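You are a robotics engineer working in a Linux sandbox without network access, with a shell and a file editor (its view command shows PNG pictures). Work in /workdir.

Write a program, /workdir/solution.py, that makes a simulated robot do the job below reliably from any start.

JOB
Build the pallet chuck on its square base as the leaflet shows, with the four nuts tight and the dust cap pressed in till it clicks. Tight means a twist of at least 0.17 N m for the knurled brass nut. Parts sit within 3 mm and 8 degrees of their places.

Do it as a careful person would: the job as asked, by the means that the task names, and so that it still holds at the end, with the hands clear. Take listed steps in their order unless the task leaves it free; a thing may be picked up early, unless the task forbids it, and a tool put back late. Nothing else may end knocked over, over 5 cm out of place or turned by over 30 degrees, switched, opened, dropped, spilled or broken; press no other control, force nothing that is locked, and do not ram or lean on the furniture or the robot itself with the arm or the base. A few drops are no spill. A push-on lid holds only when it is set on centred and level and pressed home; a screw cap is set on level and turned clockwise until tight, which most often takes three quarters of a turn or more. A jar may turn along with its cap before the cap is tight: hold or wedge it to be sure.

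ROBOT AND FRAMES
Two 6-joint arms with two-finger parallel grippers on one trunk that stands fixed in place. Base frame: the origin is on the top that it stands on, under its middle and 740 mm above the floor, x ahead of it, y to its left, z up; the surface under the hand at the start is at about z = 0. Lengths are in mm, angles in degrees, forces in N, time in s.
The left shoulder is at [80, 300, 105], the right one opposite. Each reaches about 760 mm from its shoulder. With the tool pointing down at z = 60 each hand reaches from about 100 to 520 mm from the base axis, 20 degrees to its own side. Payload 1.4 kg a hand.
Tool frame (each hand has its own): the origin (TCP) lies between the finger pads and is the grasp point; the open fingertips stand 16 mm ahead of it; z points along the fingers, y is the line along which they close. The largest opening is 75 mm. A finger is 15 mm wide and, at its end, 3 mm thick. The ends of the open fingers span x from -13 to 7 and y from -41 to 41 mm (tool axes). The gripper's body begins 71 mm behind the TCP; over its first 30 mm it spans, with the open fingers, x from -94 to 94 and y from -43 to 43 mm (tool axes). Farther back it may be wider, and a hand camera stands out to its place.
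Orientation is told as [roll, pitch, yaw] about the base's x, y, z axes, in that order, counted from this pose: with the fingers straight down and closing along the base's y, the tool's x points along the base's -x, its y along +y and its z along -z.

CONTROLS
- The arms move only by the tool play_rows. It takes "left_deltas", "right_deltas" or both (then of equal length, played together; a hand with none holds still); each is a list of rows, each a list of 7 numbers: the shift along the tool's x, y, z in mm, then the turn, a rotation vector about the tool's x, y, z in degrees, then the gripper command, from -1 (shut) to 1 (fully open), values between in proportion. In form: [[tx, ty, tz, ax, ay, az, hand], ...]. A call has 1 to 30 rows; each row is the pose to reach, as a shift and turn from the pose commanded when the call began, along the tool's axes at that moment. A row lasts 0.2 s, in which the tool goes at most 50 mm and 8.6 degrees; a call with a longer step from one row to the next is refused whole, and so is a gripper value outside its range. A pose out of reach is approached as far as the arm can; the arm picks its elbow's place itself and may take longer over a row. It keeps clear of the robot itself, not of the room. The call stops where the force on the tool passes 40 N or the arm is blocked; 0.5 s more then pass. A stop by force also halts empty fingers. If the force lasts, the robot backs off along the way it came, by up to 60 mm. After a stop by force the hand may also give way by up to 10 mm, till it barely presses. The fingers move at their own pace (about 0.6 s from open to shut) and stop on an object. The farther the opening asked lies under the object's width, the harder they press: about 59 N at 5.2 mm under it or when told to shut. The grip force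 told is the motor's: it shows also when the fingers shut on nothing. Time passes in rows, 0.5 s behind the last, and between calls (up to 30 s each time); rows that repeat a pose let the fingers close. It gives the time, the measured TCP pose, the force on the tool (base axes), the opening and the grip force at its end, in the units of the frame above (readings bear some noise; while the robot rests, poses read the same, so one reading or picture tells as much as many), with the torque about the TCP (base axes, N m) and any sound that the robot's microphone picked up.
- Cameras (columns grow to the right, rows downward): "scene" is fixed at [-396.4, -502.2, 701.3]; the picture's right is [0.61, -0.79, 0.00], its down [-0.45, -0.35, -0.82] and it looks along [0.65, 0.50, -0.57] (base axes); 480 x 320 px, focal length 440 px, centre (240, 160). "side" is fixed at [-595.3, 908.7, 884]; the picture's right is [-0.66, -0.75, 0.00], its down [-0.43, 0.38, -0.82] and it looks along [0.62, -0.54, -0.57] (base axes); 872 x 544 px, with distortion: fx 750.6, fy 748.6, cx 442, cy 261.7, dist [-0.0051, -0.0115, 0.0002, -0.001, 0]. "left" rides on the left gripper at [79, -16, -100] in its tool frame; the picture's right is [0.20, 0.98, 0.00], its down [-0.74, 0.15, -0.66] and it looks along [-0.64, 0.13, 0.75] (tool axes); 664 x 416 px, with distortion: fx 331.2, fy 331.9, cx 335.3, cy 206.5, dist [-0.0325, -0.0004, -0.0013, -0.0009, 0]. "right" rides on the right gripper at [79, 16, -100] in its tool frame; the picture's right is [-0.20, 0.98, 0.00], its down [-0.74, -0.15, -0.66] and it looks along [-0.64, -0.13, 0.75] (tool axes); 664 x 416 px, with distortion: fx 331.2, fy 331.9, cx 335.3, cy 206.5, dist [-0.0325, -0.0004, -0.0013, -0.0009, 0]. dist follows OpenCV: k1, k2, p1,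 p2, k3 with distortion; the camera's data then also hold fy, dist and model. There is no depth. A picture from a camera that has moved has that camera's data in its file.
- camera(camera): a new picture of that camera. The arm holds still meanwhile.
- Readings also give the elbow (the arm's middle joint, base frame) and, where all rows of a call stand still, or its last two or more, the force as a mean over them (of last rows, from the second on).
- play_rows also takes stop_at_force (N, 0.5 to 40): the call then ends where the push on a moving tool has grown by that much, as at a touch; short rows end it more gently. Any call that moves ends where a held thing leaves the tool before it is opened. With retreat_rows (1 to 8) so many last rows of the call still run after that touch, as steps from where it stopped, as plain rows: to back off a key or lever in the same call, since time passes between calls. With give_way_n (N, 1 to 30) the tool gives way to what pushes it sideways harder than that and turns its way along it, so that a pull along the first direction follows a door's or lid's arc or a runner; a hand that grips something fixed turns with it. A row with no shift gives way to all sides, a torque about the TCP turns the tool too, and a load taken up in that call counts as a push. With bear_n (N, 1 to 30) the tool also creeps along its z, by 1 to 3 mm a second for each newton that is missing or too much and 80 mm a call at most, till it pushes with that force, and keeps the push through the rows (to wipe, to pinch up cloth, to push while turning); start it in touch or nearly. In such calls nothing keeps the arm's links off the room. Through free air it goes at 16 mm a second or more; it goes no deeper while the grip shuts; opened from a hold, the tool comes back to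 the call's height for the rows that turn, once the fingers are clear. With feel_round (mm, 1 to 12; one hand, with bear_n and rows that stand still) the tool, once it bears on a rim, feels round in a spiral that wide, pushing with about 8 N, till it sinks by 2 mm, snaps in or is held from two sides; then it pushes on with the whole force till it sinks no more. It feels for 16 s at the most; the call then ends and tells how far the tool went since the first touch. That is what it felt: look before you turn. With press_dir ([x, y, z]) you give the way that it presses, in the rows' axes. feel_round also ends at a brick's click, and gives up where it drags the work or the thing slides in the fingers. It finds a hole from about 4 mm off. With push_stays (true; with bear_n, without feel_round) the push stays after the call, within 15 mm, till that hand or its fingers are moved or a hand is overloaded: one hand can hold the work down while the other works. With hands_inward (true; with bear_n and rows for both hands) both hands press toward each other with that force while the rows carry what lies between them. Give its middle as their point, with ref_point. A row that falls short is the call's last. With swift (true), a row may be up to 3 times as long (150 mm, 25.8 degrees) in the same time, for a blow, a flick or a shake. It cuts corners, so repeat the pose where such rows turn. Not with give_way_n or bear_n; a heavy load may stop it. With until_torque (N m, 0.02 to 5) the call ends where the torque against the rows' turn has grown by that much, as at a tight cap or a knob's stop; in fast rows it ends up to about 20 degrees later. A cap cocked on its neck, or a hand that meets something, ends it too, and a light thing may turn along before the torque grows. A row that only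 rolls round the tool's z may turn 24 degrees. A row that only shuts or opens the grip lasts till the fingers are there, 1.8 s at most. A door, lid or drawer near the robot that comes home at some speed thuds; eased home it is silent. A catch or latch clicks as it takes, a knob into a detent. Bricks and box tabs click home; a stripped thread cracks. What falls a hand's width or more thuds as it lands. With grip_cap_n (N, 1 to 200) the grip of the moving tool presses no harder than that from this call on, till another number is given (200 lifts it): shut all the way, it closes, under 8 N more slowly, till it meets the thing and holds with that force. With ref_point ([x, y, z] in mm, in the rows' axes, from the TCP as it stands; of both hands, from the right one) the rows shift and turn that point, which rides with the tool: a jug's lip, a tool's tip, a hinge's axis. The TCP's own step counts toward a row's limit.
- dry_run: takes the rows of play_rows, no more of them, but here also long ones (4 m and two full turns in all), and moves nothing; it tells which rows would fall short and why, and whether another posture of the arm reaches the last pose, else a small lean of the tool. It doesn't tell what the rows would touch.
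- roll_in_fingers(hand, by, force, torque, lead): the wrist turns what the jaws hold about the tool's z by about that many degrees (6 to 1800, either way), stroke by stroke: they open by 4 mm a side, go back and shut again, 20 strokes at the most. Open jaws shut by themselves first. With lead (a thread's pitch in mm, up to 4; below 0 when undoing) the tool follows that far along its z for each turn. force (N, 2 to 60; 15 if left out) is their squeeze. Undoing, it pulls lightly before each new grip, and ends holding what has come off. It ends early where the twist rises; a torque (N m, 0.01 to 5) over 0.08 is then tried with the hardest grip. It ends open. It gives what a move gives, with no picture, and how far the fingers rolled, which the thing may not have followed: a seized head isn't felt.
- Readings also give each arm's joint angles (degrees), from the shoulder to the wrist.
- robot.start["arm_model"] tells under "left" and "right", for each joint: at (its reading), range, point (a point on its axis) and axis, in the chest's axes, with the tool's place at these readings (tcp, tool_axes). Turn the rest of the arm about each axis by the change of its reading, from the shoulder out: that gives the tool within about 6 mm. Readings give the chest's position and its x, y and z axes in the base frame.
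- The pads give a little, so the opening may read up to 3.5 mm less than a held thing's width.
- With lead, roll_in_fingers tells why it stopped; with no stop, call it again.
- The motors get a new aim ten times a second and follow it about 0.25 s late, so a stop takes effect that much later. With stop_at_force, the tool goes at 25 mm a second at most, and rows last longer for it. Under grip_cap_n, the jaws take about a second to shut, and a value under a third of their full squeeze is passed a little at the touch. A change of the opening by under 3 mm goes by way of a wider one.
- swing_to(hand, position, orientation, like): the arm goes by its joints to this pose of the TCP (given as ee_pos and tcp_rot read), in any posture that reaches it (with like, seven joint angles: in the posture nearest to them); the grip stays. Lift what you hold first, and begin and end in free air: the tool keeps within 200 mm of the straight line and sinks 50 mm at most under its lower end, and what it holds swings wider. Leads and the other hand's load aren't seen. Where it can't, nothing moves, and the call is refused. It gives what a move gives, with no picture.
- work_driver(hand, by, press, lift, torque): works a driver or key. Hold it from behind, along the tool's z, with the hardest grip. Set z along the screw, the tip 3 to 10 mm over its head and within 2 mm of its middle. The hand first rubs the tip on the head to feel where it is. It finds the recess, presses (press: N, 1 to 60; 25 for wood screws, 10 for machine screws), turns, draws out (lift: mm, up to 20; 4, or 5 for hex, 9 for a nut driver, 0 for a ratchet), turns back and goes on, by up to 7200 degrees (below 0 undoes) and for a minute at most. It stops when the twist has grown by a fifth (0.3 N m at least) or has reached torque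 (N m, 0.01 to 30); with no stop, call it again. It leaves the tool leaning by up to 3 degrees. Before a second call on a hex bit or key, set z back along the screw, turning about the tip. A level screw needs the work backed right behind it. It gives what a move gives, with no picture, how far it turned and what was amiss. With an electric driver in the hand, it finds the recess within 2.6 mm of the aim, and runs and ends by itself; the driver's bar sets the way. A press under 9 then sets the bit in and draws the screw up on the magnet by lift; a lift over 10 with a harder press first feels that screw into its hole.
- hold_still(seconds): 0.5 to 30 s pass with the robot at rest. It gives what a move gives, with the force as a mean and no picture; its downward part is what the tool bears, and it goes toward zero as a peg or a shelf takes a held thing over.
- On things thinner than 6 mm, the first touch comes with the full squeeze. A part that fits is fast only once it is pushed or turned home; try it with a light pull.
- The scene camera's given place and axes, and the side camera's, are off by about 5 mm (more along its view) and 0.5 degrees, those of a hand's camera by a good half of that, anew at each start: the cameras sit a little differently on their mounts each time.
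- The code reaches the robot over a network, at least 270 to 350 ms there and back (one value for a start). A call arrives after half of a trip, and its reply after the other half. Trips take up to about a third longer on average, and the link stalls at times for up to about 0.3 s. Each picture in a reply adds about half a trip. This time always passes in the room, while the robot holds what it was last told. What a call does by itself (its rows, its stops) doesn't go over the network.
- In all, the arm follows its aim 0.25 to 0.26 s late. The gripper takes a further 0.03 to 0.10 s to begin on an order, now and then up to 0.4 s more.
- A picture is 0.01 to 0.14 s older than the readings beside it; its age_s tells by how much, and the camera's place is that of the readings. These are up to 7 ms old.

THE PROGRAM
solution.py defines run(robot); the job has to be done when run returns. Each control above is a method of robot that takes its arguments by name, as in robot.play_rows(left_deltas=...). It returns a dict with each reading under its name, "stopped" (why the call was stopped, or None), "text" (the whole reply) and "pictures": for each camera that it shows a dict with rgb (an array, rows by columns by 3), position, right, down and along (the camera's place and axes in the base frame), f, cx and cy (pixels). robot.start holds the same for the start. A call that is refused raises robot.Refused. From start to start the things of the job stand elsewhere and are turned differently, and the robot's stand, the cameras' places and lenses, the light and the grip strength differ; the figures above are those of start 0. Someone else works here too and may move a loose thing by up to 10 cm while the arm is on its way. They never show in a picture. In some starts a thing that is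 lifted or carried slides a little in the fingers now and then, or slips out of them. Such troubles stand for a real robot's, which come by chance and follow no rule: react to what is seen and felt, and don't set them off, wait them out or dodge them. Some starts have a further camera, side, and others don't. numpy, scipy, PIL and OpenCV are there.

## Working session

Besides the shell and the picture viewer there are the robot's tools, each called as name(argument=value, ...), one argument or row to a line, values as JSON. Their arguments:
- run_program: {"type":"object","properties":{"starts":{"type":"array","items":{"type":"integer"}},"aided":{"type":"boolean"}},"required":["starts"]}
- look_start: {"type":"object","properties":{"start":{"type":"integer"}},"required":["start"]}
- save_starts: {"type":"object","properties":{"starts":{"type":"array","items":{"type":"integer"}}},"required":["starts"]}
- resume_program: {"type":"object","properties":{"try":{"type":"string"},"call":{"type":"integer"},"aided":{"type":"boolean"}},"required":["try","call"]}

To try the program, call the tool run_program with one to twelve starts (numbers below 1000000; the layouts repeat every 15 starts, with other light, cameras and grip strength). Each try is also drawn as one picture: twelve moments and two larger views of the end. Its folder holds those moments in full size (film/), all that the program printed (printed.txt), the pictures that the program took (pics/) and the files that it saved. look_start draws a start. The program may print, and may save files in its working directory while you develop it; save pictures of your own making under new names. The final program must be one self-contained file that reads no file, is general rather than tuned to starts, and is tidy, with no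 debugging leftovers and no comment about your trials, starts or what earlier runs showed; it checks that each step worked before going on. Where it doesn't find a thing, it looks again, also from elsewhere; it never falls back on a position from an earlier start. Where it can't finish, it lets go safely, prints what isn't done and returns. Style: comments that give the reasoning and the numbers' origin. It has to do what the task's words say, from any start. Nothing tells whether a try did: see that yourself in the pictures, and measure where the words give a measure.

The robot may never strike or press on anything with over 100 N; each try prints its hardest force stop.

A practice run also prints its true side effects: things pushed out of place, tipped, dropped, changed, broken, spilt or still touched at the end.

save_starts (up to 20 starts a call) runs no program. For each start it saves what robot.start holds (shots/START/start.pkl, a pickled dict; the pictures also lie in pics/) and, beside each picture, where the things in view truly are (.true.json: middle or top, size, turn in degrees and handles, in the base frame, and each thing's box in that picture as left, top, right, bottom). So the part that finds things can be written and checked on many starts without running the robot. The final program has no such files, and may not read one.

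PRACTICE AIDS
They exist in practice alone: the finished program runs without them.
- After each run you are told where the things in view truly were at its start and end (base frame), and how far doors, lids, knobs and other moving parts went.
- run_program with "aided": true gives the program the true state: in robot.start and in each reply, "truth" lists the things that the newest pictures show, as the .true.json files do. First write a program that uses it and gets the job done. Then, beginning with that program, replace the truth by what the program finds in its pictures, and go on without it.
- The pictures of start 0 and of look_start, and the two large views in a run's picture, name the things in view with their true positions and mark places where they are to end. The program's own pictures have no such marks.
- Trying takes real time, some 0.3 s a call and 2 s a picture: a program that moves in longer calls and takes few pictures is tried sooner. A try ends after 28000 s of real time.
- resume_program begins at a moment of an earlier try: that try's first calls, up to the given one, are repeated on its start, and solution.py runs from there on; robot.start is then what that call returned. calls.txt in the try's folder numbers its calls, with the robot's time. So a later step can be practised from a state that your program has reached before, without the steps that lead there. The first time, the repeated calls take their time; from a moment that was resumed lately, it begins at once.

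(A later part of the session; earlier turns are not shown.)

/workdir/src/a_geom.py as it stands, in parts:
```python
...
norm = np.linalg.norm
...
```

run_program(
  starts=[0,2,5,6,7,8,9,10,11,12,13,14],
  aided=true,
)

```text
start 0: the program ran to its end; ended at 287 s after 172 calls; force stops 0; side effects: none; picture: runs/006_start0/film.png
truly, at the start (base frame, mm): square chuck base middle [332.0, 98.0, 41.0], turned -91.0 degrees; yellow die spring middle [188.0, 47.0, 13.0], turned -55.0 degrees; yellow die spring middle [77.0, 147.0, 13.0], turned -102.0 degrees; yellow die spring middle [117.0, 111.0, 13.0], turned -55.0 degrees; yellow die spring middle [359.0, 386.0, 13.0], turned -73.0 degrees; yellow die spring middle [470.0, 451.0, 13.0], turned -109.0 degrees; yellow die spring middle [455.0, 87.0, 13.0], turned -1.0 degrees; red seal middle [181.0, 436.0, 14.0], turned -92.0 degrees; chuck barrel middle [433.0, 233.0, 17.0], turned -95.0 degrees; steel piston middle [468.0, 378.0, 13.0], turned -98.0 degrees; brass ball cage middle [402.0, 556.0, 9.0], turned -68.0 degrees; teal chuck cover middle [422.0, -79.0, 13.0], turned -96.0 degrees; steel key block middle [144.0, 4.0, 14.0], turned 21.0 degrees; steel key block middle [229.0, -130.0, 14.0], turned -128.0 degrees; steel key block middle [181.0, -208.0, 14.0], turned 63.0 degrees; steel key block middle [305.0, -119.0, 14.0], turned 90.0 degrees
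truly, at the end (base frame, mm): square chuck base middle [332.0, 98.0, 41.0], turned -91.0 degrees; yellow die spring middle [188.0, 47.0, 13.0], turned -55.0 degrees; yellow die spring middle [77.0, 147.0, 13.0], turned -102.0 degrees; yellow die spring middle [117.0, 111.0, 13.0], turned -55.0 degrees; yellow die spring middle [359.0, 386.0, 13.0], turned -73.0 degrees; yellow die spring middle [470.0, 451.0, 13.0], turned -109.0 degrees; yellow die spring middle [455.0, 87.0, 13.0], turned -1.0 degrees; red seal middle [181.0, 436.0, 14.0], turned -92.0 degrees; chuck barrel middle [433.0, 233.0, 17.0], turned -95.0 degrees; steel piston middle [468.0, 378.0, 13.0], turned -98.0 degrees; brass ball cage middle [402.0, 556.0, 9.0], turned -68.0 degrees; teal chuck cover middle [422.0, -79.0, 13.0], turned -96.0 degrees; steel key block middle [144.0, 4.0, 14.0], turned 21.0 degrees; steel key block middle [229.0, -130.0, 14.0], turned -128.0 degrees; steel key block middle [181.0, -208.0, 14.0], turned 63.0 degrees; steel key block middle [305.0, -119.0, 14.0], turned 90.0 degrees

start 2: the program ran to its end; ended at 287 s after 172 calls; force stops 0; side effects: none; picture: runs/006_start2/film.png
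truly, at the start (base frame, mm): square chuck base middle [309.0, 73.0, 41.0], turned -87.0 degrees; yellow die spring middle [334.0, 530.0, 13.0], turned -168.0 degrees; yellow die spring middle [253.0, 403.0, 13.0], turned -15.0 degrees; yellow die spring middle [254.0, -170.0, 13.0], turned 127.0 degrees; yellow die spring middle [203.0, 347.0, 13.0], turned 149.0 degrees; yellow die spring middle [207.0, 78.0, 13.0], turned 115.0 degrees; yellow die spring middle [247.0, -58.0, 13.0], turned 145.0 degrees; red seal middle [348.0, 402.0, 14.0], turned -87.0 degrees; chuck barrel middle [412.0, 259.0, 17.0], turned -158.0 degrees; steel piston middle [476.0, 403.0, 13.0], turned -138.0 degrees; brass ball cage middle [179.0, 256.0, 9.0], turned -31.0 degrees; teal chuck cover middle [423.0, -118.0, 13.0], turned 88.0 degrees; steel key block middle [450.0, -19.0, 14.0], turned 128.0 degrees; steel key block middle [315.0, -30.0, 14.0], turned 149.0 degrees; steel key block middle [304.0, -99.0, 14.0], turned 39.0 degrees; steel key block middle [308.0, -344.0, 14.0], turned -66.0 degrees
truly, at the end (base frame, mm): square chuck base middle [309.0, 73.0, 41.0], turned -87.0 degrees; yellow die spring middle [334.0, 530.0, 13.0], turned -168.0 degrees; yellow die spring middle [253.0, 403.0, 13.0], turned -15.0 degrees; yellow die spring middle [254.0, -170.0, 13.0], turned 127.0 degrees; yellow die spring middle [203.0, 347.0, 13.0], turned 149.0 degrees; yellow die spring middle [207.0, 78.0, 13.0], turned 115.0 degrees; yellow die spring middle [247.0, -58.0, 13.0], turned 145.0 degrees; red seal middle [348.0, 402.0, 14.0], turned -87.0 degrees; chuck barrel middle [412.0, 259.0, 17.0], turned -158.0 degrees; steel piston middle [476.0, 403.0, 13.0], turned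 -138.0 degrees; brass ball cage middle [179.0, 256.0, 9.0], turned -31.0 degrees; teal chuck cover middle [423.0, -118.0, 13.0], turned 88.0 degrees; steel key block middle [450.0, -19.0, 14.0], turned 128.0 degrees; steel key block middle [315.0, -30.0, 14.0], turned 149.0 degrees; steel key block middle [304.0, -99.0, 14.0], turned 39.0 degrees; steel key block middle [308.0, -344.0, 14.0], turned -66.0 degrees

start 5: the program ran to its end; ended at 281 s after 172 calls; force stops 0; side effects: none; picture: runs/006_start5/film.png
truly, at the start (base frame, mm): square chuck base middle [318.0, 128.0, 41.0], turned 3.0 degrees; yellow die spring middle [259.0, 414.0, 13.0], turned 156.0 degrees; yellow die spring middle [417.0, 130.0, 13.0], turned 34.0 degrees; yellow die spring middle [138.0, 224.0, 13.0], turned 75.0 degrees; yellow die spring middle [367.0, 348.0, 13.0], turned -162.0 degrees; yellow die spring middle [189.0, 333.0, 13.0], turned 20.0 degrees; yellow die spring middle [486.0, 405.0, 13.0], turned 135.0 degrees; red seal middle [378.0, 487.0, 14.0], turned -58.0 degrees; chuck barrel middle [386.0, 271.0, 17.0], turned -89.0 degrees; steel piston middle [580.0, 430.0, 13.0], turned 106.0 degrees; brass ball cage middle [162.0, 424.0, 9.0], turned 163.0 degrees; teal chuck cover middle [373.0, -44.0, 13.0], turned -172.0 degrees; steel key block middle [218.0, -122.0, 14.0], turned -137.0 degrees; steel key block middle [539.0, -141.0, 14.0], turned 50.0 degrees; steel key block middle [219.0, 151.0, 14.0], turned 38.0 degrees; steel key block middle [274.0, -221.0, 14.0], turned -137.0 degrees
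truly, at the end (base frame, mm): square chuck base middle [318.0, 128.0, 41.0], turned 3.0 degrees; yellow die spring middle [259.0, 414.0, 13.0], turned 156.0 degrees; yellow die spring middle [417.0, 130.0, 13.0], turned 34.0 degrees; yellow die spring middle [138.0, 224.0, 13.0], turned 75.0 degrees; yellow die spring middle [367.0, 348.0, 13.0], turned -162.0 degrees; yellow die spring middle [189.0, 333.0, 13.0], turned 20.0 degrees; yellow die spring middle [486.0, 405.0, 13.0], turned 135.0 degrees; red seal middle [378.0, 487.0, 14.0], turned -58.0 degrees; chuck barrel middle [386.0, 271.0, 17.0], turned -89.0 degrees; steel piston middle [580.0, 430.0, 13.0], turned 106.0 degrees; brass ball cage middle [162.0, 424.0, 9.0], turned 163.0 degrees; teal chuck cover middle [373.0, -44.0, 13.0], turned -172.0 degrees; steel key block middle [218.0, -122.0, 14.0], turned -137.0 degrees; steel key block middle [539.0, -141.0, 14.0], turned 50.0 degrees; steel key block middle [219.0, 151.0, 14.0], turned 38.0 degrees; steel key block middle [274.0, -221.0, 14.0], turned -137.0 degrees

start 6: the program ran to its end; ended at 286 s after 172 calls; force stops 0; side effects: none; picture: runs/006_start6/film.png
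truly, at the start (base frame, mm): square chuck base middle [262.0, 91.0, 41.0], turned 10.0 degrees; yellow die spring middle [295.0, 544.0, 13.0], turned -172.0 degrees; yellow die spring middle [388.0, 140.0, 13.0], turned -101.0 degrees; yellow die spring middle [485.0, 127.0, 13.0], turned 132.0 degrees; yellow die spring middle [455.0, 7.0, 13.0], turned 139.0 degrees; yellow die spring middle [347.0, 290.0, 13.0], turned -7.0 degrees; yellow die spring middle [214.0, 299.0, 13.0], turned 121.0 degrees; red seal middle [199.0, 434.0, 14.0], turned -91.0 degrees; chuck barrel middle [438.0, 309.0, 17.0], turned 154.0 degrees; steel piston middle [507.0, 522.0, 13.0], turned -24.0 degrees; brass ball cage middle [396.0, 510.0, 9.0], turned -75.0 degrees; teal chuck cover middle [325.0, -87.0, 13.0], turned -102.0 degrees; steel key block middle [220.0, -147.0, 14.0], turned 74.0 degrees; steel key block middle [424.0, -75.0, 14.0], turned -91.0 degrees; steel key block middle [131.0, -229.0, 14.0], turned 133.0 degrees; steel key block middle [160.0, -176.0, 14.0], turned 34.0 degrees
truly, at the end (base frame, mm): square chuck base middle [262.0, 91.0, 41.0], turned 10.0 degrees; yellow die spring middle [295.0, 544.0, 13.0], turned -172.0 degrees; yellow die spring middle [388.0, 140.0, 13.0], turned -101.0 degrees; yellow die spring middle [485.0, 127.0, 13.0], turned 132.0 degrees; yellow die spring middle [455.0, 7.0, 13.0], turned 139.0 degrees; yellow die spring middle [347.0, 290.0, 13.0], turned -7.0 degrees; yellow die spring middle [214.0, 299.0, 13.0], turned 121.0 degrees; red seal middle [199.0, 434.0, 14.0], turned -91.0 degrees; chuck barrel middle [438.0, 309.0, 17.0], turned 154.0 degrees; steel piston middle [507.0, 522.0, 13.0], turned -24.0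 degrees; brass ball cage middle [396.0, 510.0, 9.0], turned -75.0 degrees; teal chuck cover middle [325.0, -87.0, 13.0], turned -102.0 degrees; steel key block middle [220.0, -147.0, 14.0], turned 74.0 degrees; steel key block middle [424.0, -75.0, 14.0], turned -91.0 degrees; steel key block middle [131.0, -229.0, 14.0], turned 133.0 degrees; steel key block middle [160.0, -176.0, 14.0], turned 34.0 degrees

start 7: the program ran to its end; ended at 203 s after 122 calls; force stops 0; side effects: none; picture: runs/006_start7/film.png
truly, at the start (base frame, mm): square chuck base middle [412.0, -245.0, 41.0], turned 13.0 degrees; yellow die spring middle [397.0, 69.0, 13.0], turned 136.0 degrees; yellow die spring middle [457.0, 83.0, 13.0], turned 120.0 degrees; yellow die spring middle [516.0, -22.0, 13.0], turned -162.0 degrees; yellow die spring middle [414.0, -120.0, 13.0], turned 115.0 degrees; yellow die spring middle [290.0, -263.0, 13.0], turned -145.0 degrees; yellow die spring middle [270.0, 83.0, 13.0], turned 7.0 degrees; red seal middle [170.0, 79.0, 14.0], turned -93.0 degrees; chuck barrel middle [416.0, -39.0, 17.0], turned -84.0 degrees; steel piston middle [161.0, -198.0, 13.0], turned -165.0 degrees; brass ball cage middle [41.0, -105.0, 9.0], turned 111.0 degrees; teal chuck cover middle [416.0, -421.0, 13.0], turned -91.0 degrees; steel key block middle [294.0, -623.0, 14.0], turned -14.0 degrees; steel key block middle [226.0, -454.0, 14.0], turned -88.0 degrees; steel key block middle [275.0, -415.0, 14.0], turned 138.0 degrees; steel key block middle [293.0, -479.0, 14.0], turned -69.0 degrees
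truly, at the end (base frame, mm): square chuck base middle [412.0, -245.0, 41.0], turned 13.0 degrees; yellow die spring middle [397.0, 69.0, 13.0], turned 136.0 degrees; yellow die spring middle [457.0, 83.0, 13.0], turned 120.0 degrees; yellow die spring middle [516.0, -22.0, 13.0], turned -162.0 degrees; yellow die spring middle [414.0, -120.0, 13.0], turned 115.0 degrees; yellow die spring middle [290.0, -263.0, 13.0], turned -145.0 degrees; yellow die spring middle [270.0, 83.0, 13.0], turned 7.0 degrees; red seal middle [170.0, 79.0, 14.0], turned -93.0 degrees; chuck barrel middle [416.0, -39.0, 17.0], turned -84.0 degrees; steel piston middle [161.0, -198.0, 13.0], turned -165.0 degrees; brass ball cage middle [41.0, -105.0, 9.0], turned 111.0 degrees; teal chuck cover middle [416.0, -421.0, 13.0], turned -91.0 degrees; steel key block middle [294.0, -623.0, 14.0], turned -14.0 degrees; steel key block middle [226.0, -454.0, 14.0], turned -88.0 degrees; steel key block middle [275.0, -415.0, 14.0], turned 138.0 degrees; steel key block middle [293.0, -479.0, 14.0], turned -69.0 degrees

start 8: the program ran to its end; ended at 297 s after 172 calls; force stops 0; side effects: none; picture: runs/006_start8/film.png
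truly, at the start (base frame, mm): square chuck base middle [380.0, 65.0, 41.0], turned 89.0 degrees; yellow die spring middle [259.0, 21.0, 13.0], turned -49.0 degrees; yellow die spring middle [99.0, 155.0, 13.0], turned 38.0 degrees; yellow die spring middle [184.0, 285.0, 13.0], turned 112.0 degrees; yellow die spring middle [495.0, 58.0, 13.0], turned -76.0 degrees; yellow die spring middle [211.0, 13.0, 13.0], turned -148.0 degrees; red seal middle [265.0, 407.0, 14.0], turned -105.0 degrees; chuck barrel middle [408.0, 224.0, 17.0], turned -162.0 degrees; steel piston middle [422.0, 352.0, 13.0], turned 12.0 degrees; brass ball cage middle [370.0, 436.0, 9.0], turned 108.0 degrees; teal chuck cover middle [437.0, -91.0, 13.0], turned -92.0 degrees; steel key block middle [347.0, -371.0, 14.0], turned 145.0 degrees; steel key block middle [244.0, -231.0, 14.0], turned 91.0 degrees; steel key block middle [524.0, -228.0, 14.0], turned 178.0 degrees; steel key block middle [115.0, -178.0, 14.0], turned 7.0 degrees; knurled brass nut middle [183.0, 147.0, 7.0], turned 44.0 degrees
truly, at the end (base frame, mm): square chuck base middle [380.0, 65.0, 41.0], turned 89.0 degrees; yellow die spring middle [259.0, 21.0, 13.0], turned -49.0 degrees; yellow die spring middle [99.0, 155.0, 13.0], turned 38.0 degrees; yellow die spring middle [184.0, 285.0, 13.0], turned 112.0 degrees; yellow die spring middle [495.0, 58.0, 13.0], turned -76.0 degrees; yellow die spring middle [211.0, 13.0, 13.0], turned -148.0 degrees; yellow die spring middle [181.0, 198.0, 13.0], turned 142.0 degrees; red seal middle [265.0, 407.0, 14.0], turned -105.0 degrees; chuck barrel middle [408.0, 224.0, 17.0], turned -162.0 degrees; steel piston middle [422.0, 352.0, 13.0], turned 12.0 degrees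; brass ball cage middle [370.0, 436.0, 9.0], turned 108.0 degrees; teal chuck cover middle [437.0, -91.0, 13.0], turned -92.0 degrees; steel key block middle [347.0, -371.0, 14.0], turned 145.0 degrees; steel key block middle [244.0, -231.0, 14.0], turned 91.0 degrees; steel key block middle [524.0, -228.0, 14.0], turned 178.0 degrees; steel key block middle [115.0, -178.0, 14.0], turned 7.0 degrees

start 9: the program ran to its end; ended at 277 s after 172 calls; force stops 0; side effects: none; picture: runs/006_start9/film.png
truly, at the start (base frame, mm): square chuck base middle [335.0, -156.0, 41.0], turned -89.0 degrees; yellow die spring middle [193.0, -39.0, 13.0], turned 33.0 degrees; yellow die spring middle [187.0, 65.0, 13.0], turned -178.0 degrees; yellow die spring middle [210.0, -230.0, 13.0], turned -169.0 degrees; yellow die spring middle [137.0, -94.0, 13.0], turned 169.0 degrees; yellow die spring middle [173.0, 0.0, 13.0], turned 39.0 degrees; yellow die spring middle [205.0, 263.0, 13.0], turned 40.0 degrees; red seal middle [288.0, 163.0, 14.0], turned -72.0 degrees; chuck barrel middle [399.0, 6.0, 17.0], turned -135.0 degrees; steel piston middle [458.0, 177.0, 13.0], turned 4.0 degrees; brass ball cage middle [66.0, 101.0, 9.0], turned -4.0 degrees; teal chuck cover middle [427.0, -317.0, 13.0], turned -92.0 degrees; steel key block middle [91.0, -571.0, 14.0], turned 149.0 degrees; steel key block middle [289.0, -435.0, 14.0], turned 49.0 degrees; steel key block middle [295.0, -288.0, 14.0], turned -20.0 degrees; steel key block middle [171.0, -464.0, 14.0], turned -49.0 degrees
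truly, at the end (base frame, mm): square chuck base middle [335.0, -156.0, 41.0], turned -89.0 degrees; yellow die spring middle [193.0, -39.0, 13.0], turned 33.0 degrees; yellow die spring middle [187.0, 65.0, 13.0], turned -178.0 degrees; yellow die spring middle [210.0, -230.0, 13.0], turned -169.0 degrees; yellow die spring middle [137.0, -94.0, 13.0], turned 169.0 degrees; yellow die spring middle [173.0, 0.0, 13.0], turned 39.0 degrees; yellow die spring middle [205.0, 263.0, 13.0], turned 40.0 degrees; red seal middle [288.0, 163.0, 14.0], turned -72.0 degrees; chuck barrel middle [399.0, 6.0, 17.0], turned -135.0 degrees; steel piston middle [458.0, 177.0, 13.0], turned 4.0 degrees; brass ball cage middle [66.0, 101.0, 9.0], turned -4.0 degrees; teal chuck cover middle [427.0, -317.0, 13.0], turned -92.0 degrees; steel key block middle [91.0, -571.0, 14.0], turned 149.0 degrees; steel key block middle [289.0, -435.0, 14.0], turned 49.0 degrees; steel key block middle [295.0, -288.0, 14.0], turned -20.0 degrees; steel key block middle [171.0, -464.0, 14.0], turned -49.0 degrees

start 10: the program ran to its end; ended at 286 s after 172 calls; force stops 0; side effects: none; picture: runs/006_start10/film.png
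truly, at the start (base frame, mm): square chuck base middle [372.0, 151.0, 41.0], turned -94.0 degrees; yellow die spring middle [173.0, 356.0, 13.0], turned 146.0 degrees; yellow die spring middle [302.0, -28.0, 13.0], turned -92.0 degrees; yellow die spring middle [488.0, 163.0, 13.0], turned -144.0 degrees; yellow die spring middle [342.0, 266.0, 13.0], turned 16.0 degrees; yellow die spring middle [481.0, 239.0, 13.0], turned 161.0 degrees; red seal middle [297.0, 509.0, 14.0], turned -122.0 degrees; chuck barrel middle [179.0, 148.0, 17.0], turned 36.0 degrees; steel piston middle [443.0, 317.0, 13.0], turned 4.0 degrees; brass ball cage middle [521.0, 480.0, 9.0], turned -64.0 degrees; teal chuck cover middle [421.0, -19.0, 13.0], turned -178.0 degrees; steel key block middle [215.0, -107.0, 14.0], turned 31.0 degrees; steel key block middle [478.0, -184.0, 14.0], turned 163.0 degrees; steel key block middle [241.0, -199.0, 14.0], turned -91.0 degrees; steel key block middle [196.0, -256.0, 14.0], turned -57.0 degrees; knurled brass nut middle [196.0, -67.0, 7.0], turned 102.0 degrees
truly, at the end (base frame, mm): square chuck base middle [372.0, 151.0, 41.0], turned -94.0 degrees; yellow die spring middle [173.0, 356.0, 13.0], turned 146.0 degrees; yellow die spring middle [302.0, -28.0, 13.0], turned -92.0 degrees; yellow die spring middle [488.0, 163.0, 13.0], turned -144.0 degrees; yellow die spring middle [342.0, 266.0, 13.0], turned 16.0 degrees; yellow die spring middle [481.0, 239.0, 13.0], turned 161.0 degrees; red seal middle [297.0, 509.0, 14.0], turned -122.0 degrees; chuck barrel middle [179.0, 148.0, 17.0], turned 36.0 degrees; steel piston middle [443.0, 317.0, 13.0], turned 4.0 degrees; brass ball cage middle [521.0, 480.0, 9.0], turned -64.0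 degrees; teal chuck cover middle [421.0, -19.0, 13.0], turned -178.0 degrees; steel key block middle [215.0, -107.0, 14.0], turned 31.0 degrees; steel key block middle [478.0, -184.0, 14.0], turned 163.0 degrees; steel key block middle [241.0, -199.0, 14.0], turned -91.0 degrees; steel key block middle [196.0, -256.0, 14.0], turned -57.0 degrees; knurled brass nut middle [196.0, -67.0, 7.0], turned 102.0 degrees

start 11: the program ran to its end; ended at 196 s after 122 calls; force stops 0; side effects: none; picture: runs/006_start11/film.png
truly, at the start (base frame, mm): square chuck base middle [372.0, -168.0, 41.0], turned 179.0 degrees; yellow die spring middle [472.0, -62.0, 13.0], turned 14.0 degrees; yellow die spring middle [407.0, -37.0, 13.0], turned 175.0 degrees; yellow die spring middle [347.0, 141.0, 13.0], turned -94.0 degrees; yellow die spring middle [132.0, -54.0, 13.0], turned 104.0 degrees; yellow die spring middle [256.0, -135.0, 13.0], turned -116.0 degrees; yellow die spring middle [56.0, 64.0, 13.0], turned 107.0 degrees; red seal middle [266.0, 215.0, 14.0], turned -104.0 degrees; chuck barrel middle [176.0, -180.0, 17.0], turned -6.0 degrees; steel piston middle [424.0, 26.0, 13.0], turned -166.0 degrees; brass ball cage middle [514.0, 175.0, 9.0], turned 122.0 degrees; teal chuck cover middle [441.0, -334.0, 13.0], turned -88.0 degrees; steel key block middle [473.0, -604.0, 14.0], turned -76.0 degrees; steel key block middle [146.0, -275.0, 14.0], turned -99.0 degrees; steel key block middle [159.0, -377.0, 14.0], turned 177.0 degrees; steel key block middle [518.0, -506.0, 14.0], turned -98.0 degrees
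truly, at the end (base frame, mm): square chuck base middle [372.0, -168.0, 41.0], turned 179.0 degrees; yellow die spring middle [472.0, -62.0, 13.0], turned 14.0 degrees; yellow die spring middle [407.0, -37.0, 13.0], turned 175.0 degrees; yellow die spring middle [347.0, 141.0, 13.0], turned -94.0 degrees; yellow die spring middle [132.0, -54.0, 13.0], turned 104.0 degrees; yellow die spring middle [256.0, -135.0, 13.0], turned -116.0 degrees; yellow die spring middle [56.0, 64.0, 13.0], turned 107.0 degrees; red seal middle [266.0, 215.0, 14.0], turned -104.0 degrees; chuck barrel middle [176.0, -180.0, 17.0], turned -6.0 degrees; steel piston middle [424.0, 26.0, 13.0], turned -166.0 degrees; teal chuck cover middle [441.0, -334.0, 13.0], turned -88.0 degrees; steel key block middle [473.0, -604.0, 14.0], turned -76.0 degrees; steel key block middle [146.0, -275.0, 14.0], turned -99.0 degrees; steel key block middle [159.0, -377.0, 14.0], turned 177.0 degrees; steel key block middle [518.0, -506.0, 14.0], turned -98.0 degrees; knurled brass nut middle [336.0, -346.0, 7.0], turned 62.0 degrees

start 12: the program ran to its end; ended at 289 s after 172 calls; force stops 0; side effects: none; picture: runs/006_start12/film.png
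truly, at the start (base frame, mm): square chuck base middle [204.0, 113.0, 41.0], turned -88.0 degrees; yellow die spring middle [390.0, 454.0, 13.0], turned 144.0 degrees; yellow die spring middle [102.0, 49.0, 13.0], turned 76.0 degrees; yellow die spring middle [311.0, 53.0, 13.0], turned -82.0 degrees; yellow die spring middle [122.0, 372.0, 13.0], turned 57.0 degrees; yellow die spring middle [264.0, 584.0, 13.0], turned -166.0 degrees; red seal middle [217.0, 454.0, 14.0], turned -83.0 degrees; chuck barrel middle [348.0, 259.0, 17.0], turned -109.0 degrees; steel piston middle [343.0, 390.0, 13.0], turned -91.0 degrees; brass ball cage middle [332.0, 140.0, 9.0], turned 44.0 degrees; teal chuck cover middle [319.0, -84.0, 13.0], turned -91.0 degrees; steel key block middle [239.0, -352.0, 14.0], turned 147.0 degrees; steel key block middle [218.0, -25.0, 14.0], turned -31.0 degrees; steel key block middle [208.0, -273.0, 14.0], turned 62.0 degrees; steel key block middle [398.0, -310.0, 14.0], turned -153.0 degrees; knurled brass nut middle [97.0, 137.0, 7.0], turned -21.0 degrees
truly, at the end (base frame, mm): square chuck base middle [204.0, 113.0, 41.0], turned -88.0 degrees; yellow die spring middle [390.0, 454.0, 13.0], turned 144.0 degrees; yellow die spring middle [102.0, 49.0, 13.0], turned 76.0 degrees; yellow die spring middle [311.0, 53.0, 13.0], turned -82.0 degrees; yellow die spring middle [122.0, 372.0, 13.0], turned 57.0 degrees; yellow die spring middle [264.0, 584.0, 13.0], turned -166.0 degrees; red seal middle [217.0, 454.0, 14.0], turned -83.0 degrees; chuck barrel middle [348.0, 259.0, 17.0], turned -109.0 degrees; steel piston middle [343.0, 390.0, 13.0], turned -91.0 degrees; brass ball cage middle [332.0, 140.0, 9.0], turned 44.0 degrees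; teal chuck cover middle [319.0, -84.0, 13.0], turned -91.0 degrees; steel key block middle [239.0, -352.0, 14.0], turned 147.0 degrees; steel key block middle [218.0, -25.0, 14.0], turned -31.0 degrees; steel key block middle [208.0, -273.0, 14.0], turned 62.0 degrees; steel key block middle [398.0, -310.0, 14.0], turned -153.0 degrees; knurled brass nut middle [97.0, 137.0, 7.0], turned -21.0 degrees

start 13: the program ran to its end; ended at 285 s after 172 calls; force stops 0; side effects: none; picture: runs/006_start13/film.png
truly, at the start (base frame, mm): square chuck base middle [327.0, 11.0, 41.0], turned -85.0 degrees; yellow die spring middle [282.0, -173.0, 13.0], turned -56.0 degrees; yellow die spring middle [173.0, 60.0, 13.0], turned 109.0 degrees; yellow die spring middle [510.0, 387.0, 13.0], turned 2.0 degrees; yellow die spring middle [175.0, 139.0, 13.0], turned 91.0 degrees; yellow die spring middle [495.0, 104.0, 13.0], turned 66.0 degrees; red seal middle [234.0, 309.0, 14.0], turned -87.0 degrees; chuck barrel middle [401.0, 162.0, 17.0], turned 175.0 degrees; steel piston middle [253.0, 440.0, 13.0], turned 171.0 degrees; brass ball cage middle [510.0, 269.0, 9.0], turned -163.0 degrees; teal chuck cover middle [403.0, -165.0, 13.0], turned -54.0 degrees; steel key block middle [610.0, -361.0, 14.0], turned -25.0 degrees; steel key block middle [473.0, -30.0, 14.0], turned -22.0 degrees; steel key block middle [435.0, -428.0, 14.0], turned -79.0 degrees; steel key block middle [568.0, -242.0, 14.0], turned -134.0 degrees; knurled brass nut middle [284.0, -346.0, 7.0], turned 88.0 degrees
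truly, at the end (base frame, mm): square chuck base middle [327.0, 11.0, 41.0], turned -85.0 degrees; yellow die spring middle [217.0, -49.0, 13.0], turned -166.0 degrees; yellow die spring middle [282.0, -173.0, 13.0], turned -56.0 degrees; yellow die spring middle [173.0, 60.0, 13.0], turned 109.0 degrees; yellow die spring middle [510.0, 387.0, 13.0], turned 2.0 degrees; yellow die spring middle [175.0, 139.0, 13.0], turned 91.0 degrees; yellow die spring middle [495.0, 104.0, 13.0], turned 66.0 degrees; red seal middle [234.0, 309.0, 14.0], turned -87.0 degrees; chuck barrel middle [401.0, 162.0, 17.0], turned 175.0 degrees; steel piston middle [253.0, 440.0, 13.0], turned 171.0 degrees; brass ball cage middle [510.0, 269.0, 9.0], turned -163.0 degrees; teal chuck cover middle [403.0, -165.0, 13.0], turned -54.0 degrees; steel key block middle [610.0, -361.0, 14.0], turned -25.0 degrees; steel key block middle [473.0, -30.0, 14.0], turned -22.0 degrees; steel key block middle [435.0, -428.0, 14.0], turned -79.0 degrees; steel key block middle [568.0, -242.0, 14.0], turned -134.0 degrees

start 14: the program ran to its end; ended at 282 s after 172 calls; force stops 0; side effects: none; picture: runs/006_start14/film.png
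truly, at the start (base frame, mm): square chuck base middle [341.0, -56.0, 41.0], turned -88.0 degrees; yellow die spring middle [169.0, 126.0, 13.0], turned -2.0 degrees; yellow die spring middle [484.0, -59.0, 13.0], turned -76.0 degrees; yellow die spring middle [150.0, 47.0, 13.0], turned -27.0 degrees; yellow die spring middle [182.0, -118.0, 13.0], turned -151.0 degrees; yellow die spring middle [157.0, -67.0, 13.0], turned 23.0 degrees; yellow die spring middle [211.0, -19.0, 13.0], turned 55.0 degrees; red seal middle [216.0, 297.0, 14.0], turned -94.0 degrees; chuck barrel middle [410.0, 103.0, 17.0], turned -61.0 degrees; steel piston middle [431.0, 297.0, 13.0], turned -84.0 degrees; brass ball cage middle [448.0, 399.0, 9.0], turned 108.0 degrees; teal chuck cover middle [387.0, -230.0, 13.0], turned -102.0 degrees; steel key block middle [559.0, -460.0, 14.0], turned 80.0 degrees; steel key block middle [133.0, -345.0, 14.0], turned 83.0 degrees; steel key block middle [234.0, -364.0, 14.0], turned -59.0 degrees; steel key block middle [378.0, -486.0, 14.0], turned 69.0 degrees
truly, at the end (base frame, mm): square chuck base middle [341.0, -56.0, 41.0], turned -88.0 degrees; yellow die spring middle [169.0, 126.0, 13.0], turned -2.0 degrees; yellow die spring middle [150.0, 47.0, 13.0], turned -27.0 degrees; yellow die spring middle [182.0, -118.0, 13.0], turned -151.0 degrees; yellow die spring middle [157.0, -67.0, 13.0], turned 23.0 degrees; yellow die spring middle [211.0, -19.0, 13.0], turned 55.0 degrees; red seal middle [216.0, 297.0, 14.0], turned -94.0 degrees; chuck barrel middle [410.0, 103.0, 17.0], turned -61.0 degrees; steel piston middle [431.0, 297.0, 13.0], turned -84.0 degrees; brass ball cage middle [448.0, 399.0, 9.0], turned 108.0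 degrees; teal chuck cover middle [387.0, -230.0, 13.0], turned -102.0 degrees; steel key block middle [559.0, -460.0, 14.0], turned 80.0 degrees; steel key block middle [133.0, -345.0, 14.0], turned 83.0 degrees; steel key block middle [234.0, -364.0, 14.0], turned -59.0 degrees; steel key block middle [378.0, -486.0, 14.0], turned 69.0 degrees; knurled brass nut middle [281.0, -240.0, 7.0], turned 95.0 degrees
```

```bash
cd /workdir && cat > tmp/l.py <<'E'
import pickle,glob,numpy as np
np.set_printoptions(suppress=True,precision=2,linewidth=200)
T=[]
for f in sorted(glob.glob('runs/006*/log.pkl')):
    t=pickle.load(open(f,'rb'))[2];T+=t
    print(f[9:-8],[ (h,np.mean([e[0] for n,m,e in t if n==h],0).round(1).tolist()) for h in('left','right') if any(n==h for n,m,e in t)], 'dith',np.mean([np.linalg.norm(e[2:,:2],axis=1).mean() for n,m,e in t if m=='dither']).round(2))
for m in('plain','hold','dither','back'):
    E=np.array([e for n,mm,e in T if mm==m])
    if m=='hold': E=E-E[:,-1:]
    print(m,np.sqrt((E[...,:2]**2).sum(2).mean(0)),'xyz last',np.sqrt((E[:,2:]**2).mean((0,1))),'best',np.percentile(np.linalg.norm(E[:,:,:2],axis=2).min(1),[50,90]))
E
python tmp/l.py; cat runs/006*/printed.txt | head
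```

```text
start0 [('left', [-0.4, -0.7, -0.9]), ('right', [-0.4, -0.2, -0.1])] dith 0.65
start10 [('left', [-0.1, -0.6, -0.5]), ('right', [-0.5, -0.1, -0.4])] dith 0.49
start11 [('left', [-0.1, -0.2, -0.7])] dith 0.42
start12 [('left', [0.2, -0.2, -1.1]), ('right', [0.2, -0.4, -0.3])] dith 0.5
start13 [('left', [0.1, -0.4, -0.9]), ('right', [-0.3, 0.3, -0.3])] dith 0.34
start14 [('left', [0.1, -0.5, -1.1]), ('right', [0.0, 0.6, -0.6])] dith 0.5
start2 [('left', [0.9, -0.4, -0.9]), ('right', [-0.3, -0.6, -0.1])] dith 0.71
start5 [('left', [0.0, -0.4, -1.2]), ('right', [-0.4, -0.9, -0.6])] dith 0.69
start6 [('left', [-0.4, -0.9, -0.3]), ('right', [-0.4, -0.3, -0.6])] dith 0.69
start7 [('left', [0.3, -0.8, -0.6])] dith 0.58
start8 [('left', [-0.6, -0.3, -0.5]), ('right', [0.0, -0.2, -0.9])] dith 0.55
start9 [('left', [-0.5, -0.7, -0.7]), ('right', [-0.5, -0.7, -0.2])] dith 0.56
plain [1.25 0.76 0.61 0.64 0.54 0.5 ] xyz last [0.43 0.38 0.72] best [0.2  0.46]
hold [0.31 0.12 0.09 0.07 0.05 0.  ] xyz last [0.05 0.04 0.05] best [0. 0.]
dither [1.21 1.12 0.68 0.71 0.6  0.6 ] xyz last [0.5  0.41 0.89] best [0.25 0.36]
back [1.42 1.81 0.87 0.75 0.64 0.65] xyz last [0.57 0.46 0.68] best [0.25 0.55]
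```

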